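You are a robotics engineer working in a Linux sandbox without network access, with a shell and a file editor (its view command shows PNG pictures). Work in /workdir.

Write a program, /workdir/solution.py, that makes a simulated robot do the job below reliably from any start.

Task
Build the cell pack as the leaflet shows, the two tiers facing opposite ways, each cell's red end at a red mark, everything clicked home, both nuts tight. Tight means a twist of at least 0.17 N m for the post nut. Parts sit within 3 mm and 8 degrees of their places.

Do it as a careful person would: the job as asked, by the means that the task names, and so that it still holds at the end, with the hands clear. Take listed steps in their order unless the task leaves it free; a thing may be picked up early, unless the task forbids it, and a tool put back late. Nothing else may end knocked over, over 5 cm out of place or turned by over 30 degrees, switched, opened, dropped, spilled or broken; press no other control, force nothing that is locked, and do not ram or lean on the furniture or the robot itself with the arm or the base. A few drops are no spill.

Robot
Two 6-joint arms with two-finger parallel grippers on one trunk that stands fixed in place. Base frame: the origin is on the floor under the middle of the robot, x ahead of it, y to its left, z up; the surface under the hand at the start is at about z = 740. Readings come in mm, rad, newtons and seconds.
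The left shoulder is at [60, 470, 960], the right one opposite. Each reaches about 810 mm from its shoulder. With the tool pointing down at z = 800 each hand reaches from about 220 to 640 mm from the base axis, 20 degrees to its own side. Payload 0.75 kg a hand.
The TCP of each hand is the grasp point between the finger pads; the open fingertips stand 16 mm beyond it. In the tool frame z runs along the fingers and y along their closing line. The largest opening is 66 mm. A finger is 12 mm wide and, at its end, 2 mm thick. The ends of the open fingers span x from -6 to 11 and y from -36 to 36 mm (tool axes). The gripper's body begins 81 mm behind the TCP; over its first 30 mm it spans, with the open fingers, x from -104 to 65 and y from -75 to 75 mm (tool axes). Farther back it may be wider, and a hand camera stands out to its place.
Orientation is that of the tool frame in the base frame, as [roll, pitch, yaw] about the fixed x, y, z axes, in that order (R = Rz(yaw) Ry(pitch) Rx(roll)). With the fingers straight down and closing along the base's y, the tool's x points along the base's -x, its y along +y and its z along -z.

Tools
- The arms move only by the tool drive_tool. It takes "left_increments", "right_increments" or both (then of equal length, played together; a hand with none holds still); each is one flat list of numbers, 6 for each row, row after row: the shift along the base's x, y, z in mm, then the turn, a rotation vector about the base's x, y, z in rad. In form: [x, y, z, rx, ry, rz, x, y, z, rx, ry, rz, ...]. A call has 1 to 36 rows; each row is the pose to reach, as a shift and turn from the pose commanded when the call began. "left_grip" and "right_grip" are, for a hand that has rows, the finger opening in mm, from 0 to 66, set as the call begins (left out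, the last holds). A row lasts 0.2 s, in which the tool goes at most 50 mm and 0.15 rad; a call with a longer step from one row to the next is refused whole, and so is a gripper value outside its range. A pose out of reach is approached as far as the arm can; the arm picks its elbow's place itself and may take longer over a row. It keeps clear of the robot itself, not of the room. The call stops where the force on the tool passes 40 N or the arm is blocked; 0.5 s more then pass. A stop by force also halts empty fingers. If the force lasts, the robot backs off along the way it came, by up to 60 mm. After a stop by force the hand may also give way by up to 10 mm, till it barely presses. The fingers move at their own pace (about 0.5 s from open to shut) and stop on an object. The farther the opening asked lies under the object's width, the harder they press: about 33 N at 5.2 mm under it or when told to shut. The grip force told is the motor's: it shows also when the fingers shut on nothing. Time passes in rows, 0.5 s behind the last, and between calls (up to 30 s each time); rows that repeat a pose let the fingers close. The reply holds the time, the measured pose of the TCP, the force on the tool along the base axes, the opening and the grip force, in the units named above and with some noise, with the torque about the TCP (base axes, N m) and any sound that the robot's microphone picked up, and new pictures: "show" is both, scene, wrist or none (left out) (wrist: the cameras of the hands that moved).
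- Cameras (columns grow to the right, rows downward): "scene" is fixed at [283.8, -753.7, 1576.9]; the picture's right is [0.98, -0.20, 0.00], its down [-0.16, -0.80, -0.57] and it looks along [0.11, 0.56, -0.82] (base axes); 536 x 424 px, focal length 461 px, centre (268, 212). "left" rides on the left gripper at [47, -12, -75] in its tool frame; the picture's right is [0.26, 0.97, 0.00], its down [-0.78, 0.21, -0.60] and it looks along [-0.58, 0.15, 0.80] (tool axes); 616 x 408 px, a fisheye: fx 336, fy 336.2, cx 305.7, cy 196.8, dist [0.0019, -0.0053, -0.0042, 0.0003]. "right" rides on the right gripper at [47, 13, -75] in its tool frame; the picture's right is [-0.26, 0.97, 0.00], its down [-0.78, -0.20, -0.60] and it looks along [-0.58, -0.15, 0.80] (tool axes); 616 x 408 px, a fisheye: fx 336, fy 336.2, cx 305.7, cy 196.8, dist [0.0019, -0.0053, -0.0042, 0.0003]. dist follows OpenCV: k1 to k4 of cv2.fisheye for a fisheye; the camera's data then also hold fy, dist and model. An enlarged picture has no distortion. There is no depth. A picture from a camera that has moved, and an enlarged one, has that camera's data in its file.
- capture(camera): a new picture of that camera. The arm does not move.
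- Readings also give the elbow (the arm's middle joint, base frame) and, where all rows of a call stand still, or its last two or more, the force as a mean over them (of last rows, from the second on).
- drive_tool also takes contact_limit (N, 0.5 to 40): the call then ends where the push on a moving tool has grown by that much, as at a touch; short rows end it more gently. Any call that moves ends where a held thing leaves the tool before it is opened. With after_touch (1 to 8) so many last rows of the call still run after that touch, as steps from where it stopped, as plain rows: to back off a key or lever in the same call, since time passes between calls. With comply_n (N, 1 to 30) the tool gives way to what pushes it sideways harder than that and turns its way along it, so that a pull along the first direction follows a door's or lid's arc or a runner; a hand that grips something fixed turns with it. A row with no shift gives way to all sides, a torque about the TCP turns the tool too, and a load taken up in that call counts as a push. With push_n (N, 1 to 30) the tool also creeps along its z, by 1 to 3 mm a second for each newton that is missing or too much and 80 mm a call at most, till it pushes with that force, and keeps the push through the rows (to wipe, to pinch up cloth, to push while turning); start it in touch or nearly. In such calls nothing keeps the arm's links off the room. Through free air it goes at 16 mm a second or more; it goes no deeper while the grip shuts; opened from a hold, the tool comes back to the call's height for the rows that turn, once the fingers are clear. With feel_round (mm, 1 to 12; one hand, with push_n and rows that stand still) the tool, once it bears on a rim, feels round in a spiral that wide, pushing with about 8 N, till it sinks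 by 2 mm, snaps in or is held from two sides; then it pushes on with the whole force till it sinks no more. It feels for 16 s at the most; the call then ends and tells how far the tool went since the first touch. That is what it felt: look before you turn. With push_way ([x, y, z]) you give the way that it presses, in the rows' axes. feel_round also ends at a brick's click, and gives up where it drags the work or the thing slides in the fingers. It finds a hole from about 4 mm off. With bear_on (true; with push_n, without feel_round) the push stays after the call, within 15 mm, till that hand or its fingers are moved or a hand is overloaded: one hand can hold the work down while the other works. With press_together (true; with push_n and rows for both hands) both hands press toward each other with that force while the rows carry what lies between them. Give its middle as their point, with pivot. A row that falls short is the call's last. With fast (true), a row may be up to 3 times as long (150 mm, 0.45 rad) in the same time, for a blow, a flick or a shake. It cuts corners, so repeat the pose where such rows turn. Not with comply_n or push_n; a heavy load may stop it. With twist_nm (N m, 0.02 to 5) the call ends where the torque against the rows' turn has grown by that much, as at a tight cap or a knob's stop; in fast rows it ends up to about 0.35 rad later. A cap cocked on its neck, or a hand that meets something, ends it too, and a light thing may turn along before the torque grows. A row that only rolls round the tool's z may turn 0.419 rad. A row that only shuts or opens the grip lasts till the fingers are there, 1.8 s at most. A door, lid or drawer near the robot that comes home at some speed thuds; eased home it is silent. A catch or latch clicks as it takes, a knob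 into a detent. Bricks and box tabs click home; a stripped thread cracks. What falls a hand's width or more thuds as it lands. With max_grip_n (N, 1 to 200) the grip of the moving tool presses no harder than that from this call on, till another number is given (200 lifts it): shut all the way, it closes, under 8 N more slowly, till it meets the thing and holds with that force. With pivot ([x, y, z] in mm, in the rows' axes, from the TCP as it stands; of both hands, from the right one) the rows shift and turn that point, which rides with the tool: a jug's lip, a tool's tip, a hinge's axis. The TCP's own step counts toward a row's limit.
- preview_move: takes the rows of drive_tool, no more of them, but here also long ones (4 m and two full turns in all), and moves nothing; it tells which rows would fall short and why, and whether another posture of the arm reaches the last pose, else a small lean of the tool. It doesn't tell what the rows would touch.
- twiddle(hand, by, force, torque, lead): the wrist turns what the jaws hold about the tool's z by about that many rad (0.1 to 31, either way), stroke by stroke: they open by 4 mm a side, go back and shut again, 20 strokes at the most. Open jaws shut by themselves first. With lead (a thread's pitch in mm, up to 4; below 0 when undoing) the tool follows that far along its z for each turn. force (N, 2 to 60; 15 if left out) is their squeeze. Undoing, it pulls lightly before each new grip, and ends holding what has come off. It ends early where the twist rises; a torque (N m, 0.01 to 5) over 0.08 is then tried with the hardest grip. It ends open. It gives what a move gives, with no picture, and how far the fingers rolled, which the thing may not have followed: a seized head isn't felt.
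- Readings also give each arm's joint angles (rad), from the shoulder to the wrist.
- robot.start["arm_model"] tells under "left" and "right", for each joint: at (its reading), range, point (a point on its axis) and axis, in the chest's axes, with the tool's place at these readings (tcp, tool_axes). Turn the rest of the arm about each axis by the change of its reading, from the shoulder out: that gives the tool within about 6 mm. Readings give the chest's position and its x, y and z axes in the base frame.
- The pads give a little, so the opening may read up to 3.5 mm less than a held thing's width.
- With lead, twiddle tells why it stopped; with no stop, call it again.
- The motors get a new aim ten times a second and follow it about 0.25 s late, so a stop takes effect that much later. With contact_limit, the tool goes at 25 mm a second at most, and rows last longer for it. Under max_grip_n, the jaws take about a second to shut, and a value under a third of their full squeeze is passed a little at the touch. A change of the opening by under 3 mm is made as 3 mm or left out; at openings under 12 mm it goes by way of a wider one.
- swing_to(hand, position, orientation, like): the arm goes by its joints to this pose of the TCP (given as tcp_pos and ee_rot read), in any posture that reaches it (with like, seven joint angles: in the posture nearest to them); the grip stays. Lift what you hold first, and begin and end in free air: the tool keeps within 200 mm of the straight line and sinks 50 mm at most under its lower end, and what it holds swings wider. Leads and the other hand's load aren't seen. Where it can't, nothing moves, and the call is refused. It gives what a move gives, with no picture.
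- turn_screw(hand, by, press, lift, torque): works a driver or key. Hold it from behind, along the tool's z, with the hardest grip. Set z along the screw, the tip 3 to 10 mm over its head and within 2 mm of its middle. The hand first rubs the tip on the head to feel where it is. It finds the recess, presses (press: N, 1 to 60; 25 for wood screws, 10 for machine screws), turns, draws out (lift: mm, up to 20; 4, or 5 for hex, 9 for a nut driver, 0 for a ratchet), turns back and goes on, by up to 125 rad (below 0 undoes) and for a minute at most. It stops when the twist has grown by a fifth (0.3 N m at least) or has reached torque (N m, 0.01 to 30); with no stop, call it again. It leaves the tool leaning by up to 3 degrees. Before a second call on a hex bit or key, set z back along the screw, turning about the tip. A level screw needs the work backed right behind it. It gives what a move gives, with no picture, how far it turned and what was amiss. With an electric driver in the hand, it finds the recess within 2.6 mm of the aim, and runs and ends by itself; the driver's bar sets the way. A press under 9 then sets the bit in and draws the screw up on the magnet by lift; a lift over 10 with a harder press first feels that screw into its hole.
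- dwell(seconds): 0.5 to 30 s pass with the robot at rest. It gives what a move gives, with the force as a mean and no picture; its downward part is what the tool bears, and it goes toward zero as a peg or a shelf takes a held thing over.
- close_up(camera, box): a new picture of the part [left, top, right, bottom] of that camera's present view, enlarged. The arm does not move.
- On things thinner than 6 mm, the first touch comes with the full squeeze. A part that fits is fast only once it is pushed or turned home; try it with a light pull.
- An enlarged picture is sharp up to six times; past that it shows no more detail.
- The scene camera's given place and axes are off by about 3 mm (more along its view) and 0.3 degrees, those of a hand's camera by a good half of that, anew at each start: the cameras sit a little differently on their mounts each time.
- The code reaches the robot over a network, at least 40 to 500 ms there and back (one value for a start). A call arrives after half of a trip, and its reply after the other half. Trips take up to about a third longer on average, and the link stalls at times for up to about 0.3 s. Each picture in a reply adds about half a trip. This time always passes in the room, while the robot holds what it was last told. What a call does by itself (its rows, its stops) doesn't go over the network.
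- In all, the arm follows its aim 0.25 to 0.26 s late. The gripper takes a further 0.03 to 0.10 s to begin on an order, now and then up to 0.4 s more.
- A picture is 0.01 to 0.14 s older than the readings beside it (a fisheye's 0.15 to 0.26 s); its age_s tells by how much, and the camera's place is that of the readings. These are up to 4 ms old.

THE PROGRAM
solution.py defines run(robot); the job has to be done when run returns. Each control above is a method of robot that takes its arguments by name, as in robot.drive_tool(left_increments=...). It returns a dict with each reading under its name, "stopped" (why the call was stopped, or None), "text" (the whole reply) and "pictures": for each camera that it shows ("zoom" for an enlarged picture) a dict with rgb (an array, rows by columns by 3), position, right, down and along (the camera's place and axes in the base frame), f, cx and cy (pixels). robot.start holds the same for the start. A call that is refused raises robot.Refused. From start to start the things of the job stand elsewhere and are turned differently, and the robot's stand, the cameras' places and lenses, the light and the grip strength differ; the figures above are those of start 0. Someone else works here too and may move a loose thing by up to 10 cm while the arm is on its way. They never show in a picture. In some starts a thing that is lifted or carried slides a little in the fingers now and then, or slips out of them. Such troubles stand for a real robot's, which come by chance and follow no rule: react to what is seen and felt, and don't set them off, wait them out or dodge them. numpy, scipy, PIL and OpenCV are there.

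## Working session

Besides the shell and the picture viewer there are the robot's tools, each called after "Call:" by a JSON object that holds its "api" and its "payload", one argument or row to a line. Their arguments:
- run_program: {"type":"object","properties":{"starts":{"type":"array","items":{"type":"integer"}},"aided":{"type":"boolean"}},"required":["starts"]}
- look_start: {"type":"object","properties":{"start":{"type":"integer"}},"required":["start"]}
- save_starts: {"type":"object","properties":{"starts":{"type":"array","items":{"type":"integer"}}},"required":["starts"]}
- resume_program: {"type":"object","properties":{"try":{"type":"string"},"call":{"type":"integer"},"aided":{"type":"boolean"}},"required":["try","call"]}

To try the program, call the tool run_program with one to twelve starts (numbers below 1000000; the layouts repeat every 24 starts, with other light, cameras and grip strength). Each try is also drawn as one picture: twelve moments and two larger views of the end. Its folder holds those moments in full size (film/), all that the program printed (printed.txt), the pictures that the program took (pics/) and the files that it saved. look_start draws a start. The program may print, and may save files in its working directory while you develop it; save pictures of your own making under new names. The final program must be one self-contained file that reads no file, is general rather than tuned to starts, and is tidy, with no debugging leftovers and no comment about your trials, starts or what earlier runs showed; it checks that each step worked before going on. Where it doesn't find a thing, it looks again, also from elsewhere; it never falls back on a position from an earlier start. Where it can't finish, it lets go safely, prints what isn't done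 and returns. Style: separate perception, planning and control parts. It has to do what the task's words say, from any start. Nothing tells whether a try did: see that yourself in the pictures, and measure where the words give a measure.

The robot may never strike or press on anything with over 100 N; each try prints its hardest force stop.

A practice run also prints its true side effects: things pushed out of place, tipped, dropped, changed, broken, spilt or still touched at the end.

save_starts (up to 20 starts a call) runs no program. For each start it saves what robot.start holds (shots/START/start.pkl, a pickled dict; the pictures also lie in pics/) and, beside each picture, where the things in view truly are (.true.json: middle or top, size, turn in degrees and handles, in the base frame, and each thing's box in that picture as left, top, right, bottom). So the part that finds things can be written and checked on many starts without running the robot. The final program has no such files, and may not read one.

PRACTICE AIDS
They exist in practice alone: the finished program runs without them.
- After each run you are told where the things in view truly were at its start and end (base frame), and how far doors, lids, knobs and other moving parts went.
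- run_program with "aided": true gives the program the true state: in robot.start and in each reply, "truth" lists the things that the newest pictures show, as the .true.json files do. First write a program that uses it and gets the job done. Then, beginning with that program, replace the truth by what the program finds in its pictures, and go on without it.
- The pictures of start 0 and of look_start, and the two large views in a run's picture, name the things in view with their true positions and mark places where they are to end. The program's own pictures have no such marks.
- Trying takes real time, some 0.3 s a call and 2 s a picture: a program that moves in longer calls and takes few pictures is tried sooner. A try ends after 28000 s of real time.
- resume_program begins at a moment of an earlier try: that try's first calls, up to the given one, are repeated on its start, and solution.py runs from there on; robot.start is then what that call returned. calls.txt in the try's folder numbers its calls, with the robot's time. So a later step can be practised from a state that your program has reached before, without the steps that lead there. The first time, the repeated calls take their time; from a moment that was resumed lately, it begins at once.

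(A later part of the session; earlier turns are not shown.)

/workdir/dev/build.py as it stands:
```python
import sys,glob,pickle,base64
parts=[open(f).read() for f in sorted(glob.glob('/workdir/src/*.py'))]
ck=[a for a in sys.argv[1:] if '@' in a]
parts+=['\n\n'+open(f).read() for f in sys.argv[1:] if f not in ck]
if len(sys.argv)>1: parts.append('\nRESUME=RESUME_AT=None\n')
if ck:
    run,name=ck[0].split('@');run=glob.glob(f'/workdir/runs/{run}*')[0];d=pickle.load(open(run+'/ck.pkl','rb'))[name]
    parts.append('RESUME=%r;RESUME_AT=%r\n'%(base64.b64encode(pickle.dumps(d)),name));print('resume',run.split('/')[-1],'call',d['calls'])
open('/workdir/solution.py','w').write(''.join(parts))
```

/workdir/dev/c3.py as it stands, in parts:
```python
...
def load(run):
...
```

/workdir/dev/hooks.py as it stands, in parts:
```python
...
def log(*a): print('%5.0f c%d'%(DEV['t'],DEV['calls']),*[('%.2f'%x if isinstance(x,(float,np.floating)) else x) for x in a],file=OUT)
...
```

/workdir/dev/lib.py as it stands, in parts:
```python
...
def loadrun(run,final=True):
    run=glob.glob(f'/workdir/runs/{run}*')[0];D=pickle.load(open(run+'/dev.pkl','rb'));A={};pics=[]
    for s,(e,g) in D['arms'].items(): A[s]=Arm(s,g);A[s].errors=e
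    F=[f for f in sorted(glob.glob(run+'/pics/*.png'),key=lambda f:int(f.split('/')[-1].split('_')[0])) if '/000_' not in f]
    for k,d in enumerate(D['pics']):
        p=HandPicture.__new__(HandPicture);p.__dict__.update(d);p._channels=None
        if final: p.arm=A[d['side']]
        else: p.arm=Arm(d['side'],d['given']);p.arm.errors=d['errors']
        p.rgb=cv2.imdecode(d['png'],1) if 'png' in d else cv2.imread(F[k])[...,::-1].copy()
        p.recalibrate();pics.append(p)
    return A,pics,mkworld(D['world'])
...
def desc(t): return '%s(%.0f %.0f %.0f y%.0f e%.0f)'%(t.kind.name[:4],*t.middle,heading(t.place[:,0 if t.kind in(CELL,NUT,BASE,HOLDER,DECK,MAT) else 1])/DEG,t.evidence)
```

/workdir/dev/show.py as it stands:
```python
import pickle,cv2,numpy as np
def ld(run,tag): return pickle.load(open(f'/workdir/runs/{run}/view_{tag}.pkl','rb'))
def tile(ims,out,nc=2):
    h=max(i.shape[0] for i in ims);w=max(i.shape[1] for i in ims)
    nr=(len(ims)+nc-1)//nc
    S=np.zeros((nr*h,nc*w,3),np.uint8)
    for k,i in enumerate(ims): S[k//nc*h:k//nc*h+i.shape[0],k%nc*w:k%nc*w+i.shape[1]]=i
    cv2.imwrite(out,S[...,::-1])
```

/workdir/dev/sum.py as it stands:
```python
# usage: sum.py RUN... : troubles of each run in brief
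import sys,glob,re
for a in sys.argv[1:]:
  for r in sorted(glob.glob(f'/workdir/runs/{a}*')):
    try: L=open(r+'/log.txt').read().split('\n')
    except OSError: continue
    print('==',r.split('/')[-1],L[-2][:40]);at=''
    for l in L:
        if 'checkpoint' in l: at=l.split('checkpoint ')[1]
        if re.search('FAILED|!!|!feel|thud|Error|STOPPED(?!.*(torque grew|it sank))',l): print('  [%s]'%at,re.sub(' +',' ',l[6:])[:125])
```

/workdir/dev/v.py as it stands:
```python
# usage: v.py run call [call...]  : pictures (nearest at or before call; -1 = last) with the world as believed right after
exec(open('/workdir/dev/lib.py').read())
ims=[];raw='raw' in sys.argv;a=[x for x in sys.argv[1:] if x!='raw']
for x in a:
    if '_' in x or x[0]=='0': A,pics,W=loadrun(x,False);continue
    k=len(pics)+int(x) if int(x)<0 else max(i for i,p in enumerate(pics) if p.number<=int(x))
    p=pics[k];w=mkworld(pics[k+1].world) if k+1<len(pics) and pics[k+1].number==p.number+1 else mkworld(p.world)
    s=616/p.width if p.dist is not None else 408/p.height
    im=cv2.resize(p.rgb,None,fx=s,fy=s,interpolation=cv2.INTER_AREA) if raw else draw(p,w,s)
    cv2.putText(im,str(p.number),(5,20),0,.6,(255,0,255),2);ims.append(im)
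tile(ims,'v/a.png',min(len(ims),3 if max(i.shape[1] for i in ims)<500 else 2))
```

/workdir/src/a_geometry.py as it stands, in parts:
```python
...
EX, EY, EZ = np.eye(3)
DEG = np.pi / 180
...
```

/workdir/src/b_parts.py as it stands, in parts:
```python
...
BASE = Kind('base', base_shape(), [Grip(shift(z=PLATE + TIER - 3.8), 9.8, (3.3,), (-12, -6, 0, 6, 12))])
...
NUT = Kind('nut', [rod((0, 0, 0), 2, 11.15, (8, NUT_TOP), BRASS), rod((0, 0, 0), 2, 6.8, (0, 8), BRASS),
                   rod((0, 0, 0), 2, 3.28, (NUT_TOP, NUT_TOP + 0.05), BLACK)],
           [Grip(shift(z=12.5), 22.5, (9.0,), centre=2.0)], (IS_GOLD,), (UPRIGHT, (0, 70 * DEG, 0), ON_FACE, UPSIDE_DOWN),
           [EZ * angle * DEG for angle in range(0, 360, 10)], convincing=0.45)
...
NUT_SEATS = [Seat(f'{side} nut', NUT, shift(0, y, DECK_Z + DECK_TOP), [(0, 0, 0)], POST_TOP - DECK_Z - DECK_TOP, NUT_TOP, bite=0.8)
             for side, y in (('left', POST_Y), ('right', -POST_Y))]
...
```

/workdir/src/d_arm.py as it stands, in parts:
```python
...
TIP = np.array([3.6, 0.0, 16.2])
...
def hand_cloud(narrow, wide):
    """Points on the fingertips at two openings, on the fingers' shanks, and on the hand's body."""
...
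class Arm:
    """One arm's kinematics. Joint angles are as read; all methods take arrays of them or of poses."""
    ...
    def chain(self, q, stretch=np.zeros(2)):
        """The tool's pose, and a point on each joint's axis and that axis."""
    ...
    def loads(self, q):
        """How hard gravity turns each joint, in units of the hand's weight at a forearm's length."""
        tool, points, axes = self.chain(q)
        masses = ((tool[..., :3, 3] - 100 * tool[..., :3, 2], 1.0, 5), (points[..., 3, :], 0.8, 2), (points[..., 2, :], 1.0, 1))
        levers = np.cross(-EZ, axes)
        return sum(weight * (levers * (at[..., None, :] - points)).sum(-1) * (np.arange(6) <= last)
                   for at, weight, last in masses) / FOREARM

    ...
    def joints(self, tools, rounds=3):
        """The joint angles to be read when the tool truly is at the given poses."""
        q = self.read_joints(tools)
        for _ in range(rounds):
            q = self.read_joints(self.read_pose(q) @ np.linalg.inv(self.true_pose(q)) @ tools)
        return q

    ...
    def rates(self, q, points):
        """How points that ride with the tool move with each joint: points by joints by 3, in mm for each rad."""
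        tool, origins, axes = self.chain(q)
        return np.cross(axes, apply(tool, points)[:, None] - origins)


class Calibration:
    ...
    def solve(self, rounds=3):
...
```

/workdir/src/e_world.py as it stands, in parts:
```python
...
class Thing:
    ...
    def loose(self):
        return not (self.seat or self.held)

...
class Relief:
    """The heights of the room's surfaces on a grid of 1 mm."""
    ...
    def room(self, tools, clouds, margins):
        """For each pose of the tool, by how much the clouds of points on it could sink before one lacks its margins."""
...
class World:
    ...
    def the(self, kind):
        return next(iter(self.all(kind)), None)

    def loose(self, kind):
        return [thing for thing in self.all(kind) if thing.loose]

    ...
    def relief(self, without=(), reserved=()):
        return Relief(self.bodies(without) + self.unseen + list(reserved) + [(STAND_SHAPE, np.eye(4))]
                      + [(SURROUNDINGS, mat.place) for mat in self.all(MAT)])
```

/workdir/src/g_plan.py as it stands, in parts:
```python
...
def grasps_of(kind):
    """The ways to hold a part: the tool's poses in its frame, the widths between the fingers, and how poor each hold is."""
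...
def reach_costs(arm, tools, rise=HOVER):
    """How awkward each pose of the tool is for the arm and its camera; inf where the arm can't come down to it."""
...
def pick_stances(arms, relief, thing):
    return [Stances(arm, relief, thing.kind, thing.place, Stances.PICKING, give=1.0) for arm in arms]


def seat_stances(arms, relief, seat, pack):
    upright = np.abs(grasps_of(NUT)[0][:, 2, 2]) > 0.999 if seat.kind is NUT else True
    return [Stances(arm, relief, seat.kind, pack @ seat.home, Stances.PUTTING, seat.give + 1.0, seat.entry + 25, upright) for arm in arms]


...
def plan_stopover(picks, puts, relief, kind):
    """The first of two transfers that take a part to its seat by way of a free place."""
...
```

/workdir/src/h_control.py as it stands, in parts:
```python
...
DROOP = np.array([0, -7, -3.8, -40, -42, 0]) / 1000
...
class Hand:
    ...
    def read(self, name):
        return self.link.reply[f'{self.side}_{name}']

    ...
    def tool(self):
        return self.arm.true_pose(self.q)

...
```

Call:
{"api": "run_program", "payload": {
  "starts": [0,1,3,19],
  "aided": false
}}

```text
start 0: the program ran to its end; ended at 1715 s after 921 calls; force stops 0; side effects: none; picture: runs/040_start0/film.png
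truly, at the start (base frame, mm): pack base middle [520.0, -122.0, 782.0], turned -91.0 degrees; upper cell holder middle [527.0, 148.0, 761.0], turned 89.0 degrees; fuse deck middle [519.0, -392.0, 767.0], turned -91.0 degrees; lithium cell middle [333.0, 23.0, 759.0], turned 10.0 degrees; lithium cell middle [442.0, 91.0, 759.0], turned 15.0 degrees; lithium cell middle [377.0, 131.0, 759.0], turned 89.0 degrees; lithium cell middle [266.0, 127.0, 749.0], turned 0.0 degrees; lithium cell middle [334.0, 272.0, 759.0], turned 149.0 degrees; lithium cell middle [427.0, 278.0, 759.0], turned -144.0 degrees; lithium cell middle [308.0, -295.0, 759.0], turned -87.0 degrees; lithium cell middle [370.0, -332.0, 759.0], turned -91.0 degrees; lithium cell middle [255.0, -393.0, 749.0], turned 32.0 degrees; lithium cell middle [369.0, -408.0, 759.0], turned -91.0 degrees; lithium cell middle [441.0, -463.0, 759.0], turned 166.0 degrees; lithium cell middle [291.0, -506.0, 749.0], turned 177.0 degrees; post nut middle [401.0, -210.0, 758.0], turned 174.0 degrees
truly, at the end (base frame, mm): pack base middle [476.0, 3.0, 782.0], turned -90.0 degrees; upper cell holder middle [479.0, 2.0, 791.0], turned 90.0 degrees; fuse deck middle [478.0, 3.0, 812.0], turned -91.0 degrees; post nut middle [479.0, 102.0, 816.0], turned -18.0 degrees; post nut middle [448.0, -188.0, 758.0], turned -82.0 degrees; yellow blade fuse middle [438.0, -307.0, 754.0], turned 108.0 degrees; green blade fuse middle [301.0, -68.0, 750.0], turned -136.0 degrees; fuse hood middle [384.0, -14.0, 760.0], turned 80.0 degrees; arming link middle [349.0, -183.0, 755.0], turned -90.0 degrees; cell pack board middle [478.0, -121.0, 751.0], turned -91.0 degrees; cell pack leaflet middle [784.0, -122.0, 873.0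], turned -87.0 degrees
Trouble: the fingers did not get hold of the cell.
Trouble: the nut slipped out of the fingers.
Trouble: no hand can get at the nut.
Trouble: no hand can get at the nut.
Trouble: no hand can get at the nut.
Trouble: no hand can get at the nut.
Trouble: no hand can get at the nut.
gave up at right nut

start 1: the program ran to its end; ended at 1427 s after 821 calls; force stops 1, the hardest at 40 N; side effects: none; picture: runs/040_start1/film.png
truly, at the start (base frame, mm): pack base middle [527.0, 53.0, 782.0], turned -89.0 degrees; upper cell holder middle [525.0, 323.0, 761.0], turned 91.0 degrees; fuse deck middle [534.0, -217.0, 767.0], turned -89.0 degrees; lithium cell middle [346.0, 184.0, 759.0], turned -116.0 degrees; lithium cell middle [287.0, 288.0, 749.0], turned 152.0 degrees; lithium cell middle [445.0, 235.0, 759.0], turned 7.0 degrees; lithium cell middle [443.0, 354.0, 759.0], turned -7.0 degrees; lithium cell middle [374.0, 378.0, 759.0], turned 91.0 degrees; lithium cell middle [373.0, 416.0, 759.0], turned 91.0 degrees; lithium cell middle [383.0, -124.0, 759.0], turned 91.0 degrees; lithium cell middle [274.0, -161.0, 749.0], turned -44.0 degrees; lithium cell middle [384.0, -200.0, 759.0], turned -89.0 degrees; lithium cell middle [307.0, -259.0, 755.0], turned 86.0 degrees; lithium cell middle [455.0, -225.0, 759.0], turned -13.0 degrees; lithium cell middle [381.0, -437.0, 749.0], turned -120.0 degrees; post nut middle [306.0, 33.0, 751.0], turned 90.0 degrees
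truly, at the end (base frame, mm): pack base middle [466.0, 42.0, 782.0], turned -87.0 degrees; upper cell holder middle [469.0, 42.0, 791.0], turned 93.0 degrees; fuse deck middle [468.0, 42.0, 812.0], turned -87.0 degrees; post nut middle [306.0, 33.0, 751.0], turned 90.0 degrees; post nut middle [463.0, 141.0, 816.0], turned 40.0 degrees; yellow blade fuse middle [309.0, 108.0, 750.0], turned 161.0 degrees; green blade fuse middle [384.0, 125.0, 754.0], turned -85.0 degrees; fuse hood middle [287.0, -329.0, 750.0], turned 89.0 degrees; arming link middle [376.0, -86.0, 755.0], turned -179.0 degrees; cell pack board middle [484.0, 52.0, 751.0], turned -89.0 degrees; purple t-shirt middle [604.0, -541.0, 786.0], its own corners (two of the hem, then the upper outer ends) [[702.0, -583.0, 742.0], [670.0, -565.0, 741.0], [701.0, -501.0, 771.0], [700.0, -515.0, 744.0]], the middle of its top edge [545.0, -519.0, 819.0], 12% lying open; cell pack leaflet middle [795.0, 64.0, 873.0], turned -90.0 degrees
Trouble: no hand can get at the nut.
Trouble: no hand can get at the nut.
Trouble: no hand can get at the nut.
Trouble: no hand can get at the nut.
Trouble: no hand can get at the nut.
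Trouble: no hand can get at the nut.
gave up at right nut

start 3: the program ran to its end; ended at 767 s after 452 calls; force stops 0; side effects: none; picture: runs/040_start3/film.png
truly, at the start (base frame, mm): pack base middle [524.0, 44.0, 782.0], turned -90.0 degrees; upper cell holder middle [525.0, 314.0, 761.0], turned 90.0 degrees; fuse deck middle [529.0, -226.0, 767.0], turned -90.0 degrees; lithium cell middle [376.0, 218.0, 759.0], turned -90.0 degrees; lithium cell middle [303.0, 294.0, 749.0], turned -2.0 degrees; lithium cell middle [371.0, 271.0, 759.0], turned 177.0 degrees; lithium cell middle [375.0, 332.0, 759.0], turned -90.0 degrees; lithium cell middle [320.0, 408.0, 759.0], turned 4.0 degrees; lithium cell middle [375.0, 408.0, 759.0], turned 90.0 degrees; lithium cell middle [364.0, -83.0, 759.0], turned -31.0 degrees; lithium cell middle [444.0, -189.0, 759.0], turned -6.0 degrees; lithium cell middle [304.0, -185.0, 749.0], turned -8.0 degrees; lithium cell middle [380.0, -246.0, 759.0], turned -90.0 degrees; lithium cell middle [380.0, -284.0, 759.0], turned 90.0 degrees; lithium cell middle [372.0, -349.0, 759.0], turned 71.0 degrees; post nut middle [281.0, 43.0, 748.0], turned -90.0 degrees
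truly, at the end (base frame, mm): pack base middle [468.0, 15.0, 782.0], turned -89.0 degrees; upper cell holder middle [522.0, 314.0, 761.0], turned 89.0 degrees; fuse deck middle [529.0, -226.0, 767.0], turned -90.0 degrees; lithium cell middle [376.0, 218.0, 759.0], turned -90.0 degrees; lithium cell middle [303.0, 294.0, 749.0], turned -2.0 degrees; lithium cell middle [371.0, 271.0, 759.0], turned 177.0 degrees; lithium cell middle [470.0, 35.0, 769.0], turned -88.0 degrees; lithium cell middle [470.0, 61.0, 770.0], turned -90.0 degrees; lithium cell middle [469.0, 88.0, 770.0], turned -88.0 degrees; lithium cell middle [364.0, -83.0, 759.0], turned -31.0 degrees; lithium cell middle [444.0, -189.0, 759.0], turned -6.0 degrees; lithium cell middle [304.0, -185.0, 749.0], turned -8.0 degrees; lithium cell middle [471.0, -5.0, 769.0], turned -89.0 degrees; lithium cell middle [472.0, -32.0, 769.0], turned -90.0 degrees; lithium cell middle [472.0, -59.0, 769.0], turned -89.0 degrees; post nut middle [281.0, 43.0, 748.0], turned -90.0 degrees
Trouble: the upper holder slipped out of the fingers.
Trouble: the upper holder is not to be found.
Trouble: no hand can get at the upper holder.
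Trouble: no hand can get at the upper holder.
Trouble: no hand can get at the upper holder.
Trouble: no hand can get at the upper holder.
gave up at upper holder

start 19: the program ran to its end; ended at 2328 s after 1353 calls; force stops 9, the hardest at 40 N; side effects: none; picture: runs/040_start19/film.png
truly, at the start (base frame, mm): pack base middle [527.0, -32.0, 782.0], turned -89.0 degrees; upper cell holder middle [527.0, 238.0, 761.0], turned 91.0 degrees; fuse deck middle [533.0, -302.0, 767.0], turned -89.0 degrees; lithium cell middle [386.0, 102.0, 759.0], turned -179.0 degrees; lithium cell middle [454.0, 165.0, 759.0], turned 5.0 degrees; lithium cell middle [377.0, 217.0, 759.0], turned 91.0 degrees; lithium cell middle [254.0, 297.0, 749.0], turned 155.0 degrees; lithium cell middle [437.0, 251.0, 759.0], turned -176.0 degrees; lithium cell middle [376.0, 331.0, 759.0], turned 91.0 degrees; lithium cell middle [409.0, -208.0, 759.0], turned 94.0 degrees; lithium cell middle [262.0, -162.0, 749.0], turned 140.0 degrees; lithium cell middle [382.0, -285.0, 759.0], turned -89.0 degrees; lithium cell middle [270.0, -407.0, 749.0], turned 33.0 degrees; lithium cell middle [443.0, -341.0, 759.0], turned 12.0 degrees; lithium cell middle [384.0, -399.0, 759.0], turned -89.0 degrees; post nut middle [312.0, -125.0, 751.0], turned -78.0 degrees
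truly, at the end (base frame, mm): pack base middle [478.0, -6.0, 782.0], turned -91.0 degrees; upper cell holder middle [480.0, -6.0, 791.0], turned 89.0 degrees; fuse deck middle [480.0, -5.0, 812.0], turned -91.0 degrees; post nut middle [480.0, -105.0, 816.0], turned 107.0 degrees; post nut middle [482.0, 93.0, 816.0], turned -159.0 degrees; yellow blade fuse middle [480.0, 14.0, 827.0], turned 89.0 degrees; green blade fuse middle [480.0, -24.0, 827.0], turned 90.0 degrees; fuse hood middle [480.0, -8.0, 835.0], turned 89.0 degrees; arming link middle [379.0, -97.0, 755.0], turned -150.0 degrees; cell pack board middle [484.0, -33.0, 751.0], turned -89.0 degrees; cell pack leaflet middle [777.0, -35.0, 873.0], turned -88.0 degrees
Trouble: the cover is not home.
Trouble: the cover does not sit in its place.
Trouble: the fingers did not get hold of the cover.
Trouble: the fingers did not get hold of the cover.
Trouble: the fingers did not get hold of the cover.
Trouble: the fingers did not get hold of the cover.
gave up at cover
```

```bash
cd /workdir; python3 dev/sum.py 04 | cut -c1-150 | head -90
```

```text
== 040_start0  1714 c921 FAILED no hand can get at the
  [] c57 !! survey 0
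  [] c83 !! survey 1
  [near] c215 !! clarify cell(419 297 750 y-53 e41)
  [near] c215 !! look_for cell(419 297 750 y-53 e41)
  [upper cell 5] c540 FAILED the fingers did not get hold of the cell
  [left nut] c877 STOPPED drive_tool stopped in row 7 (right hand): the held thing left the tool; the commanded pose is now the measured o
  [left nut] c877 FAILED the nut slipped out of the fingers
  [left nut] c886 !! look_for nut(439 -151 818 y-88 e18)
  [left nut] c897 FAILED no hand can get at the nut
  [left nut] c903 FAILED no hand can get at the nut
  [left nut] c909 FAILED no hand can get at the nut
  [left nut] c915 FAILED no hand can get at the nut
  [left nut] c921 FAILED no hand can get at the nut
== 040_start1  1427 c821 FAILED no hand can get at the
  [] c56 !! survey 0
  [lower cell 1] c269 STOPPED drive_tool stopped in row 7 (right hand): the force on the tool passed its limit at 40 N (the readings are from 
  [left nut] c789 FAILED no hand can get at the nut
  [left nut] c796 FAILED no hand can get at the nut
  [left nut] c802 FAILED no hand can get at the nut
  [left nut] c808 FAILED no hand can get at the nut
  [left nut] c815 FAILED no hand can get at the nut
  [left nut] c821 FAILED no hand can get at the nut
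== 040_start19  2328 c1353   grasp miss [-1.28 -0.5  -1
  [] c56 !! survey 0
  [] c82 !! survey 1
  [near] c223 STOPPED drive_tool stopped in row 7 (left hand): the force on the tool passed its limit at 40 N (the readings are from a
  [lower cell 3] c409 STOPPED drive_tool stopped in row 7 (left hand): the force on the tool passed its limit at 40 N (the readings are from a
  [upper cell 3] c633 !! survey 2
  [fuse deck] c750 !! clarify nut(307 -124 752 y180 e18)
  [right nut] c1079 !feel [-0.31 -0.67 -2.06 -0.67 -2.22 1.27]
  [green fuse] c1226 STOPPED drive_tool stopped in row 7 (right hand): the force on the tool passed its limit at 40 N (the readings are from
  [green fuse] c1239 STOPPED drive_tool stopped in row 7 (right hand): the force on the tool passed its limit at 40 N (the readings are from
  [green fuse] c1243 STOPPED drive_tool stopped in row 7 (right hand): the force on the tool passed its limit at 40 N (the readings are from
  [green fuse] c1249 FAILED the cover is not home
  [green fuse] c1267 STOPPED drive_tool stopped in row 7 (right hand): the force on the tool passed its limit at 40 N (the readings are from
  [green fuse] c1269 STOPPED drive_tool stopped in row 7 (right hand): the force on the tool passed its limit at 40 N (the readings are from
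  [green fuse] c1284 STOPPED drive_tool stopped in row 7 (right hand): the force on the tool passed its limit at 40 N (the readings are from
  [green fuse] c1286 STOPPED drive_tool stopped in row 7 (right hand): the force on the tool passed its limit at 40 N (the readings are from
  [green fuse] c1292 FAILED the cover does not sit in its place
  [green fuse] c1311 FAILED the fingers did not get hold of the cover
  [green fuse] c1324 FAILED the fingers did not get hold of the cover
  [green fuse] c1337 FAILED the fingers did not get hold of the cover
  [green fuse] c1353 FAILED the fingers did not get hold of the cover
== 040_start3   767 c452 FAILED no hand can get at the
  [] c57 !! survey 0
  [] c84 !! survey 1
  [lower cell 4] c406 STOPPED swing_to stopped (left hand): the held thing left the tool; the commanded pose is now the measured one
  [lower cell 4] c407 FAILED the upper holder slipped out of the fingers
  [lower cell 4] c414 !! look_for uppe(473 12 834 y-179 e0)
  [lower cell 4] c414 !! relocate uppe(473 12 834 y-179 e0)
  [lower cell 4] c428 FAILED the upper holder is not to be found
  [lower cell 4] c434 FAILED no hand can get at the upper holder
  [lower cell 4] c440 FAILED no hand can get at the upper holder
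  [lower cell 4] c446 FAILED no hand can get at the upper holder
  [lower cell 4] c452 FAILED no hand can get at the upper holder
```

```bash
cd /workdir; cat > /tmp/t.py <<'E'
exec(open('/workdir/dev/lib.py').read())
import time
for run in ('040_start0','040_start1'):
    A,pics,W=loadrun(run);arms=list(A.values());print(run,[desc(t)+'%.0f'%(np.arccos(t.place[2,2])/DEG) for t in W.loose(NUT)],W.the(BASE).place[:3,3])
    seat=NUT_SEATS[1];puts=seat_stances(arms,W.relief(W.loose(NUT)),seat,W.the(BASE).place);print('puts',[p.costs.min() for p in puts])
    for t in W.loose(NUT):
        picks=pick_stances(arms,W.relief([t]),t);print('picks',[p.costs.round(1) for p in picks])
        t0=time.time();p=plan_stopover(picks,puts,W.relief([t]),NUT);print(p and p.cost,time.time()-t0)
E
python3 /tmp/t.py; grep -a -A12 'c39[0-9] approach' runs/040_start3/log.txt | cut -c7-150;  grep -a -B9 'c877 FAILED' runs/040_start0/log.txt | cut -c7-150
```

```text
040_start0 ['nut(451 -187 755 y-180 e0)178'] [480.52   4.63 749.3 ]
puts [np.float64(inf), np.float64(0.009678396135281705)]
picks [array([inf, inf, inf, inf, inf, inf, inf, inf, inf, inf, inf, inf, inf, inf, inf, inf, inf, inf, inf, inf, inf, inf, inf, inf, inf, inf]), array([inf, inf, inf, inf, inf, inf, inf, inf, inf, inf, inf, inf, inf, inf, inf, inf, inf, inf, inf, inf, inf, inf, inf, inf, inf, inf])]
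None 0.05252408981323242
040_start1 [] [478.41  -3.98 750.12]
puts [np.float64(inf), np.float64(inf)]
c399 approach l uppe(529 310 751 y-180 e0) cost 0.05 tilts 8 7 w 11.00 23.00 to upper holder
c402   seen [-0.57  0.37  0.02 -0.09 -0.23 -0.06] ok
c404   grasp miss [ 0.19  0.8  -0.06 -0.14  0.03  0.27] gap 10.10 33.20
c406 STOPPED swing_to stopped (left hand): the held thing left the tool; the commanded pose is now the measured one
c406   text ['stopped (left hand): the held thing left the tool; the commanded pose is now the measured one']
c407 FAILED the upper holder slipped out of the fingers
c414   pack True [ 1.13 -0.12 -0.23  0.07  0.08  0.05] [474.34  10.71 749.81]
c414 !! look_for uppe(473 12 834 y-179 e0)
c414 !! relocate uppe(473 12 834 y-179 e0)
c421   unsteady 2
c425   unsteady 2
c428 FAILED the upper holder is not to be found
c434   pack True [-0.02 -0.28  0.3   0.15 -0.07 -0.15] [474.32  10.44 750.12]
c843   pack True [ 0.08  0.27 -0.05 -0.05  0.07 -0.04] [480.99   4.05 749.99]
c844   seated nut 0.78 189 [ 0.17  0.25  0.79 -0.3   0.14 -0.02]
c863   twist 0.30 idle 0.06
c866 == checkpoint left nut
c866 approach r nut(355 -239 762 y0 e18) cost 0.02 tilts 5 0 w 22.50 34.50 to right nut
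c872   measure nut 0.76 200 [ 0.12 -0.44  1.22 -3.41 -3.07 -0.58]
c872   seen [ 0.12 -0.44  1.22 -3.41 -3.07 -0.58] ok
c874   grasp miss [ 0.05 -0.78  0.3   0.03 -0.04 -0.03] gap 22.20 32.50
c877 STOPPED drive_tool stopped in row 7 (right hand): the held thing left the tool; the commanded pose is now the measured one
c877 FAILED the nut slipped out of the fingers
```

```bash
cd /workdir; cat > dev/snaps.py <<'E'
import sys,glob,re,collections
for r in sorted(glob.glob(f'/workdir/runs/{sys.argv[1]}*')):
    L=open(r+'/log.txt').read().split('\n');out=[];snap=False;f=None;last=None
    for l in L:
        if 'heard: snap' in l: snap=True
        m=re.search(r'  press (\d+) \[(.*)\]',l)
        if m and snap: f=m.group(1);snap=False
        if 'STOPPED' in l and 'force' in l: out.append('!')
        if 'checkpoint' in l:
            n=l.split('checkpoint ')[1]
            if f or snap: out.append(('' if 'cell' in n else n[0])+(f or '0'))
            f=None;snap=False
    print(r.split('/')[-1],' '.join(out))
E
python3 dev/snaps.py 040; sed -i "s|run=glob.glob(f'/workdir/runs/{run}\*')\[0\]|run=sorted(glob.glob(f'/workdir/runs/{run}*'))[0]|" dev/lib.py dev/build.py; python3 /tmp/t.py | tail -4 | cut -c1-400; grep -a -A28 'c11[89][0-9] approach . cove' runs/040_start19/log.txt | cut -c7-130 | grep -v 'pack T\|text'| tail -24
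```

```text
040_start0 13 13 13 17 13 17 17 21 17 13 13 13
040_start1 13 13 25 ! 29 17 21 13 13 17 13 17 13
040_start19 ! 13 13 13 13 17 ! 17 13 21 13 17 13 17 y18 g14 ! ! ! ! ! ! !
040_start3 13 13 13 13 17 13
040_start1 ['nut(308 39 751 y-15 e0)91'] [470.91  44.04 749.28]
puts [np.float64(inf), np.float64(0.9846556850423897)]
picks [array([inf, inf, inf, inf, inf, inf, inf, inf, inf, inf, inf, inf, inf, inf, inf, inf, inf, inf, inf, inf, inf, inf, inf, inf, inf, inf]), array([inf, inf, inf, inf, inf, inf, inf, inf, inf, inf, inf, inf, inf, inf, inf, inf, inf, inf, inf, inf, inf, inf, inf, inf, inf, inf])]
None 0.06143450736999512
```

```bash
cd /workdir; cat > /tmp/t.py <<'E'
exec(open('/workdir/dev/lib.py').read())
A,pics,W=loadrun('040_start1');t=W.loose(NUT)[0];print(t.place[:3,2],t.middle);R=W.relief([t])
print([desc(x) for x in W.things if np.linalg.norm(x.middle-t.middle)<110])
G=grasps_of(NUT)[0]
for arm in A.values():
  tools=(t.place@NUT.twins)[:,None]@G[None];tools=tools.reshape(-1,4,4);tl=np.arccos(-tools[:,2,2])/DEG
  ok=(tl<68)&(np.abs(tools[:,2,1])<.1);tools=tools[ok];c=reach_costs(arm,tools)
  cl=hand_cloud(22.5,28.5)
  for k in range(0,len(tools),2): print(arm.side,'%.0f'%tl[ok][k],tools[k,:3,2],tools[k,:3,0],c[k].round(1),[R.room(tools[k:k+1],[a],[m]).round(0)[0] for a,m in zip(cl,Relief.TIGHT)],arm.joints(tools[k],1))
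E
python3 /tmp/t.py | sed 's/np.float64//g' | cut -c1-150; grep -a -B22 -A12 'c269 STOP' runs/040_start1/log.txt | cut -c7-120 | grep -v 'text\|pack T'| tail -22; sed -n 1,75p src/d_arm.py
```

```text
[-0.97  0.26 -0.01] [307.8   38.98 751.04]
['yell(316 115 755 y76 e0)', 'nut(308 39 751 y-15 e0)']
left 46 [ 0.69 -0.19 -0.7 ] [ 0.67 -0.18  0.72] 0.6 [(8.0), (17.0), (-208.0)] [-1.33  0.7   1.86  1.43  0.67  0.91]
left 61 [ 0.84 -0.23 -0.49] [ 0.47 -0.13  0.87] 1.1 [(8.0), (11.0), (-241.0)] [-1.4   0.81  1.88  1.72  0.91  0.57]
left 53 [ 0.77 -0.21 -0.6 ] [-0.58  0.15 -0.8 ] 1.6 [(6.0), (14.0), (-150.0)] [-1.36  0.74  1.87  1.6   0.78 -2.42]
left 61 [ 0.84 -0.23 -0.49] [-0.47  0.13 -0.87] 2.0 [(5.0), (11.0), (-169.0)] [-1.39  0.8   1.88  1.72  0.91 -2.57]
left 46 [ 0.69 -0.19 -0.7 ] [-0.67  0.18 -0.72] 1.2 [(6.0), (17.0), (-128.0)] [-1.32  0.7   1.85  1.42  0.67 -2.22]
left 53 [ 0.77 -0.21 -0.6 ] [ 0.58 -0.15  0.8 ] 0.9 [(8.0), (14.0), (-227.0)] [-1.36  0.75  1.88  1.6   0.78  0.71]
right 46 [ 0.69 -0.19 -0.7 ] [ 0.67 -0.18  0.72] 1.4 [(8.0), (17.0), (-208.0)] [ 1.36  1.09  0.97 -0.8   1.33 -1.22]
right 61 [ 0.84 -0.23 -0.49] [ 0.47 -0.13  0.87] inf [(8.0), (11.0), (-241.0)] [ 1.42  1.22  0.88 -1.02  1.47 -1.11]
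right 53 [ 0.77 -0.21 -0.6 ] [-0.58  0.15 -0.8 ] 2.8 [(6.0), (14.0), (-150.0)] [ 1.39  1.14  0.94 -0.91  1.4   1.98]
right 61 [ 0.84 -0.23 -0.49] [-0.47  0.13 -0.87] inf [(5.0), (11.0), (-169.0)] [ 1.41  1.21  0.89 -1.02  1.47  2.03]
right 46 [ 0.69 -0.19 -0.7 ] [-0.67  0.18 -0.72] 2.0 [(6.0), (17.0), (-128.0)] [ 1.35  1.08  0.97 -0.8   1.33  1.92]
right 53 [ 0.77 -0.21 -0.6 ] [ 0.58 -0.15  0.8 ] 2.1 [(8.0), (14.0), (-227.0)] [ 1.39  1.15  0.93 -0.91  1.4  -1.15]
c245   grasp miss [-1.53  0.3  -0.49 -0.06  0.33  0.42] gap 16.70 32.40
c251   held 0.82 152 [ 0.35 -0.05 -0.22 -0.09 -0.98  0.41]
c253   align 1.12 -> 1.12 in 0, above 6.0
c254   sink 12.96 [ -1.47  -1.91 -12.31] F [-3.2, -4.7, 1.8]
c255   enter lower cell 2 True 1.87 13.17
c256   released cell(469 -2 783 y2 e30) in pack [ -0.69 -44.92  32.42  -0.08   0.14  -0.28] gap 21.70
c259   align 0.49 -> 0.49 in 0, above 5.7
c260   sink 7.72 [ -1.15  -1.81 -10.09] F [-14.1, -18.1, 1.7]
c262   press 13 [-3.17 -1.13 -4.09]
c264   press 17 [-0.67 -0.39 -0.35]
c266   press 21 [-0.18 -0.11  1.17]
c268   press 25 [-0.81 -0.54  1.54]
c269 STOPPED drive_tool stopped in row 7 (right hand): the force on the tool passed its limit at 40 N (the reading
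c270   press 29 [-1.72 -0.95 -0.07]
c275   seated cell 0.95 172 [-0.   -0.15  4.39  0.06 -2.16 -0.44]
c278   align 1.85 -> 1.28 in 2, above 4.3
c279   sink 6.25 [-0.53 -0.36 -6.2 ] F [-3.3, -3.2, 2.7]
c281   press 13 [-3.46 -2.67 -7.01]
c283   press 17 [-0.35 -0.04 -0.04]
c285   press 21 [-0.28 -0.62  0.34]
c287   press 25 [-2.04 -2.18 -1.34]
c289   press 29 [ -3.48  -7.97 -10.26]


# =====================================================================================
# The robot: its hands' shape, its arms' kinematics and how their readings err
# =====================================================================================

TIP = np.array([3.6, 0.0, 16.2])
WIDEST = 66.0
DOWN = np.diag([-1.0, 1.0, -1.0])
UPPER_ARM, FOREARM, HAND_LENGTH = np.array([59.55, 0.0, 300.0]), 300.0, 199.7
JOINT_LOW = np.array([-3.054, -1.815, 0.45, -3.054, 0.2, -3.054])
JOINT_HIGH = np.array([3.054, 1.221, 3.106, 3.054, 2.199, 3.054])

# An arm's errors and their usual sizes: joint offsets, sag under gravity, link lengths,
# the shift and tilt of its stand, the shift and turn of its camera.
OFFSETS, SAG, STRETCH, STAND, MOUNT = slice(0, 6), slice(6, 10), slice(10, 12), slice(12, 17), slice(17, 23)
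ERROR_SIZES = np.r_[[2 * DEG] * 6, [0.6 * DEG] * 4, 2, 2, 3, 3, 3, [0.5 * DEG] * 2, [1.2] * 3, [0.2 * DEG] * 3]


def finger_points(side, gap, depths):
    """The corners of a finger's sections at some distances behind its tip, in the tool's frame."""
    return np.array([(x, side * (gap / 2 + y), TIP[2] - d) for d in depths
                     for x in (8.7 + 0.19 * d, -1.4 - 0.354 * d) for y in (0.1 * d - 0.2, min(1.3 + 0.46 * d, 27))])


def fingertip_shape(gap):
    solids = [Solid(finger_points(side, gap, (0, 42)), BLACK) for side in (-1, 1)]
    for solid in solids:
        solid.edges = solid.edges[solid.edges[:, :2, 2].max(1) > 0]
    return solids


def finger_shape(gap):
    """What the fingers hide from the hand's camera."""
    return [Solid(points, FINGER, traced=False) for side in (-1, 1)
            for points in (finger_points(side, gap, (0, 56, 85)),
                           corners((0, 32), side * (gap / 2 + np.array([5, 28])), (-46, -80)))]


@lru_cache(maxsize=None)
def hand_cloud(narrow, wide):
    """Points on the fingertips at two openings, on the fingers' shanks, and on the hand's body."""
    tips = skin([Solid(finger_points(side, gap, (0, 18)), FINGER) for side in (-1, 1) for gap in {narrow, wide}], 2.0)
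    shanks = skin(finger_shape(wide), 6.0)
    body = [box((-40, 40), (-75, 75), (-81, -130), FINGER), box((25, 66), (-30, 30), (-68, -110), FINGER),
            box((-104, -30), (-35, 35), (-85, -140), FINGER), box((-45, 45), (-45, 45), (-130, -230), FINGER)]
    return tips, shanks[shanks[:, 2] < TIP[2] - 18], skin(body, 20.0)


def turns(axis, angles):
    """Rotation matrices about one of the axes (0, 1 or 2), for an array of angles."""
    out = np.zeros(np.shape(angles) + (3, 3))
    a, b = (axis + 1) % 3, (axis + 2) % 3
    out[..., axis, axis] = 1
    out[..., a, a] = out[..., b, b] = np.cos(angles)
    out[..., b, a] = np.sin(angles)
    out[..., a, b] = -out[..., b, a]
    return out


def poses(places, rotations):
    out = np.zeros(np.broadcast_shapes(np.shape(places)[:-1], np.shape(rotations)[:-2]) + (4, 4))
    out[..., :3, :3], out[..., :3, 3], out[..., 3, 3] = rotations, places, 1
    return out


class Arm:
    """One arm's kinematics. Joint angles are as read; all methods take arrays of them or of poses."""

    def __init__(self, side, given_mount):
        self.side, self.sign, self.given_mount = side, 1 if side == 'left' else -1, given_mount
        self.shoulder = np.array([60.0, 470.0 * self.sign, 960.0])
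        self.errors = np.zeros(len(ERROR_SIZES))

    def chain(self, q, stretch=np.zeros(2)):
```

```bash
cd /workdir; grep -a -A32 'approach . cove.*to cover' runs/040_start19/log.txt | cut -c7-130 | grep -v 'pack T\|text'| head -26;  grep -a 'seated cover\|measure cover' runs/040_start19/log.txt | cut -c7-130 | tail -7; python3 dev/v.py 040_start19 1212 1249 1292 raw
```

```text
c1176 approach r cove(343 -131 793 y-105 e0) cost 1.60 tilts 30 60 w 20.00 32.00 to cover
c1181   measure cover 0.96 74 [-0.64  0.05 -0.4  -0.49 -0.02 -0.44]
c1181   seen [-0.64  0.05 -0.4  -0.49 -0.02 -0.44] ok
c1183   grasp miss [ 0.52 -1.18 -1.13 -0.24 -0.14 -0.1 ] gap 20.00 12.70
c1189   held 0.96 78 [-1.14  0.2  -0.24 -0.89 -0.49 -0.22]
c1193   held 0.89 72 [-0.01  0.07 -0.02 -0.14  0.2  -0.1 ]
c1202   align 2.08 -> 1.11 in 8, above 12.9
c1203   sink 19.93 [ -3.14  -0.9  -11.  ] F [-12.7, -7.8, 11.3]
c1205   press 6 [  1.25  -4.64 -10.16]
c1206   enter cover True 2.59 2.09
c1207   released cove(479 -5 830 y90 e0) in pack [ 0.34 -2.57 59.68  0.46  0.46  0.03] gap 32.20
c1216   align 1.83 -> 1.05 in 2, above 10.5
c1217   sink 12.51 [ 0.87  0.68 -2.68] F [0.2, 3.4, 11.0]
c1219   press 13 [-0.36 -0.46  0.5 ]
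c1221   press 17 [-0.35 -0.15  0.08]
c1223   press 21 [-0.97  0.1   0.43]
c1225   press 25 [-1.08  1.03  2.11]
c1226 STOPPED drive_tool stopped in row 7 (right hand): the force on the tool passed its limit at 40 N (the readings are fro
c1227   press 29 [-0.67  0.92  3.77]
c1232   seated cover 0.60 81 [-0.05  0.   11.55  0.03 -0.22 -0.  ]
c1233   align 0.27 -> 0.27 in 0, above 8.7
c1234   sink 10.73 [1.23 0.38 0.07] F [-10.9, -15.7, 7.1]
c1236   press 13 [-1.35 -0.26 -0.19]
c1238   press 17 [-0.8   0.08  0.2 ]
c1239 STOPPED drive_tool stopped in row 7 (right hand): the force on the tool passed its limit at 40 N (the readings are fro
c1240   press 21 [ 1.13 -0.04  3.52]
c1275   seated cover 0.58 69 [ 0.06  0.07  6.24  0.23  0.5  -0.24]
c1292   seated cover 0.45 59 [-0.01 -0.03  4.07  0.49 -0.04 -0.11]
c1303   measure cover 0.58 87 [ 2.59 -2.42 25.83  8.12  0.61 -0.31]
c1307   measure cover 0.62 88 [-0.06 -2.61  9.28  1.15  2.17  0.23]
c1321   measure cover 0.70 104 [ 0.29 -6.33  4.82  2.13  2.   -0.03]
c1334   measure cover 0.72 107 [ 0.98 -5.58  3.39  0.69  1.26  0.09]
c1347   measure cover 0.75 117 [-6.3   3.92 -9.13 -1.14 11.64  2.36]
```

View /workdir/v/a.png

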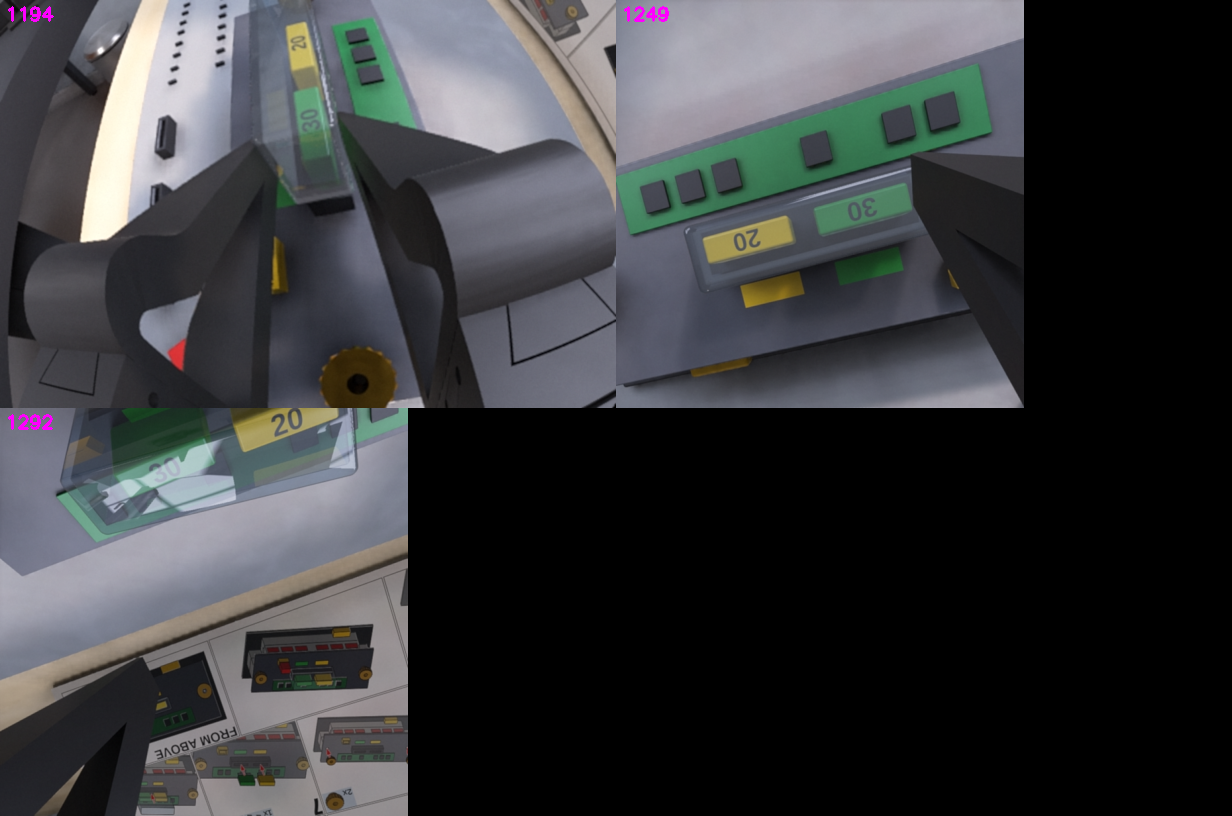

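```bash
cd /workdir; sed -n 75,135p src/d_arm.py; cat > /tmp/t.py <<'E'
exec(open('/workdir/dev/lib.py').read())
D=pickle.load(open('/workdir/runs/040_start19/dev.pkl','rb'));A={s:Arm(s,g) for s,(e,g) in D['arms'].items()}
T=[t for t in D['trace'] if 1192<=t[0]<=1203]
for a,b in zip(T,T[1:]):
    arm=A[b[1]];print(b[0],'lead0',((b[2]-a[3]-DROOP*arm.loads(a[3]))*1000).round(0),'moved',((b[3]-a[3])*1000).round(1))
print(b[3],arm.loads(b[3]),arm.rates(b[3],[TIP])[0].T.round(0))
E
python3 /tmp/t.py
```

```text
    def chain(self, q, stretch=np.zeros(2)):
        """The tool's pose, and a point on each joint's axis and that axis."""
        swivel = turns(2, q[..., 0])
        upper, fore = swivel @ turns(1, q[..., 1]), swivel @ turns(1, q[..., 1] + q[..., 2])
        twisted = fore @ turns(2, q[..., 3])
        tool = twisted @ turns(1, q[..., 4]) @ turns(2, q[..., 5])
        elbow = self.shoulder + upper @ UPPER_ARM + upper[..., 2] * stretch[..., :1]
        wrist = elbow + fore[..., 2] * (FOREARM + stretch[..., 1:])
        shoulder = np.broadcast_to(self.shoulder, elbow.shape)
        return (poses(wrist + tool[..., 2] * HAND_LENGTH, tool),
                np.stack([shoulder, shoulder, elbow, wrist, wrist, wrist], -2),
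                np.stack([swivel[..., 2], swivel[..., 1], swivel[..., 1], fore[..., 2], twisted[..., 1], tool[..., 2]], -2))

    def read_pose(self, q):
        return self.chain(q)[0]

    def loads(self, q):
        """How hard gravity turns each joint, in units of the hand's weight at a forearm's length."""
        tool, points, axes = self.chain(q)
        masses = ((tool[..., :3, 3] - 100 * tool[..., :3, 2], 1.0, 5), (points[..., 3, :], 0.8, 2), (points[..., 2, :], 1.0, 1))
        levers = np.cross(-EZ, axes)
        return sum(weight * (levers * (at[..., None, :] - points)).sum(-1) * (np.arange(6) <= last)
                   for at, weight, last in masses) / FOREARM

    def true_pose(self, q, errors=None):
        errors = self.errors if errors is None else errors
        bent = q + errors[..., OFFSETS]
        bent[..., 1:5] += errors[..., SAG] * self.loads(q)[..., 1:5]
        stand = errors[..., STAND]
        lean = turns(0, stand[..., 3]) @ turns(1, stand[..., 4])
        return poses(stand[..., :3] + self.shoulder - lean @ self.shoulder, lean) @ self.chain(bent, errors[..., STRETCH])[0]

    def mount(self, errors=None):
        """The camera's true pose in the tool's frame."""
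        off = (self.errors if errors is None else errors)[..., MOUNT]
        return self.given_mount @ poses(off[..., :3], turns(0, off[..., 3]) @ turns(1, off[..., 4]) @ turns(2, off[..., 5]))

    def read_joints(self, tools):
        """The joint angles at which the tool reads as given; a pose beyond reach gives a straight arm."""
        wrist = tools[..., :3, 3] - HAND_LENGTH * tools[..., :3, 2] - self.shoulder
        upper, crook = np.linalg.norm(UPPER_ARM), np.arctan2(UPPER_ARM[0], UPPER_ARM[2])
        bend = np.arccos(np.clip(((wrist ** 2).sum(-1) - upper ** 2 - FOREARM ** 2) / (2 * upper * FOREARM), -1, 1))
        swivel = np.arctan2(wrist[..., 1], wrist[..., 0])
        lift = np.arctan2(np.hypot(wrist[..., 0], wrist[..., 1]), wrist[..., 2]) - crook \
            - np.arctan2(FOREARM * np.sin(bend), upper + FOREARM * np.cos(bend))
        m = turns(1, -(lift + bend + crook)) @ turns(2, -swivel) @ tools[..., :3, :3]
        return np.stack([swivel, lift, bend + crook, np.arctan2(m[..., 1, 2], m[..., 0, 2]),
                         np.arccos(np.clip(m[..., 2, 2], -1, 1)), np.arctan2(m[..., 2, 1], -m[..., 2, 0])], -1)

    def joints(self, tools, rounds=3):
        """The joint angles to be read when the tool truly is at the given poses."""
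        q = self.read_joints(tools)
        for _ in range(rounds):
            q = self.read_joints(self.read_pose(q) @ np.linalg.inv(self.true_pose(q)) @ tools)
        return q

    def slack(self, q):
        """The least distance of a joint from the end of its useful range."""
        return np.minimum(q - JOINT_LOW, JOINT_HIGH - q).min(-1)

    def rates(self, q, points):
1194 lead0 [-2. 18. -6. -3. -3. -2.] moved [-0.1  0.  -0.7 -0.1  0.  -0.1]
1195 lead0 [ -2. -15.  -5.   4.  -4.  -1.] moved [ -0.8   0.6  -1.6  12.6   0.1 -10.5]
1196 lead0 [-2. -8. -5.  2. -4. -2.] moved [-0.5 -0.4  0.1  1.6 -0.1 -0.3]
1197 lead0 [-2. -2. -1. -0. -4. -2.] moved [ -0.5  -0.7   0.7   7.6   0.4 -13.5]
1198 lead0 [-1. 12.  5. -4.  1. -1.] moved [-1.3 -0.2  4.4  1.9  1.3 -5.3]
1199 lead0 [  1. -10.  -5.   4.  -2.  -1.] moved [-1.1 -0.2  0.3  1.1  5.4  1.9]
1200 lead0 [ -2. -15.  -5.   4.  -4.  -1.] moved [-3.3 -0.5  0.2 10.8  0.3 -7.1]
1201 lead0 [ 2.  9.  4. -2.  4. -3.] moved [ 0.1 -0.4  0.8 -0.2  4.8 -7.2]
1202 lead0 [  2. -15.  -5.   4.  -0.  -0.] moved [-0.4 -0.1  0.6  7.2  4.1 -6.7]
1203 lead0 [ 0. 56.  0. -0.  0.  0.] moved [-1.6 22.3  3.3 15.8  9.3 -5.6]
[0.51 0.79 1.46 1.51 0.91 1.06] [ 0.    3.93  1.55 -0.2  -0.16  0.  ] [[-435.  -95. -242.   91. -184.    4.]
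 [ 428.  -53. -135.   59.   47.   -0.]
 [   0. -586. -330.  133.  102.   -0.]]
```

```bash
cd /workdir; cat > dev/droop.py <<'E'
exec(open('/workdir/dev/lib.py').read())
rows=[]
for r in sorted(glob.glob(f'/workdir/runs/{sys.argv[1]}*')):
    D=pickle.load(open(r+'/dev.pkl','rb'));A={s:Arm(s,g) for s,(e,g) in D['arms'].items()};T=D['trace']
    for a,b in zip(T,T[1:]):
        if a[1]!=b[1] or b[0]!=a[0]+1 or len(b[6])!=2 or np.abs(b[6][0]-b[6][1]).max()>0: continue   # creep calls
        arm=A[b[1]];tool,pts,axes=arm.chain(b[3]);lev=np.cross(-EZ,axes)
        rows.append((r[-8:],b[1],b[5],b[2]-b[3],b[3]-a[3],b[2]-a[3],arm.loads(b[3]),lev@tool[:3,0],lev@tool[:3,1],(lev*(tool[:3,3]-pts)).sum(1)/300))
print(len(rows))
lead,mv,l0,L,X,Y,P=(np.array([r[k] for r in rows]) for k in range(3,10));cell=np.array([r[2]=='cell' for r in rows]);big=np.array([r[2] in('upper holder','fuse deck') for r in rows]);sg=np.array([1 if r[1]=='left' else -1 for r in rows])
for j in range(1,6):
    m=np.abs(mv[:,j])>0.0025
    F=np.stack([L[:,j],X[:,j],Y[:,j]*sg,Y[:,j],P[:,j]*cell,P[:,j]*big,np.sign(mv[:,j])],1)
    c=np.linalg.solve(F[m].T@F[m]+0.02*np.eye(7),F[m].T@lead[m,j]);res=lead[m,j]-F[m]@c
    print(j,m.sum(),(c*1000).round(1),'rms',(res.std()*1000).round(1),'old',((lead[m,j]-DROOP[j]*L[m,j]).std()*1000).round(1),'ranges',F[m].std(0))
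E
python3 dev/droop.py 040
```

```text
252
1 8 [ -4.    3.9 -28.5  22.2  -5.    0.   15.5] rms 8.7 old 17.2 ranges [0.16 0.21 0.48 0.62 0.96 0.   0.97]
2 82 [-4.9 -0.   0.6 -0.8  1.1  0.8 -3.3] rms 4.2 old 5.3 ranges [0.14 0.58 0.62 0.68 0.47 0.46 0.94]
3 58 [-19.4   0.5   1.1  -0.3  -5.3  -9.7  -1.5] rms 2.1 old 3.5 ranges [0.1  0.59 0.61 0.46 0.08 0.06 1.  ]
4 116 [-37.1   0.7  -0.2   0.4  -2.6   2.8  -3.9] rms 3.4 old 5.3 ranges [0.05 0.58 0.6  0.66 0.06 0.05 0.94]
5 66 [-0.  -0.5 -1.3  0.5 -0.  -0.  -2.9] rms 3.1 old 4.4 ranges [0.   0.13 0.47 0.4  0.   0.   1.  ]
```

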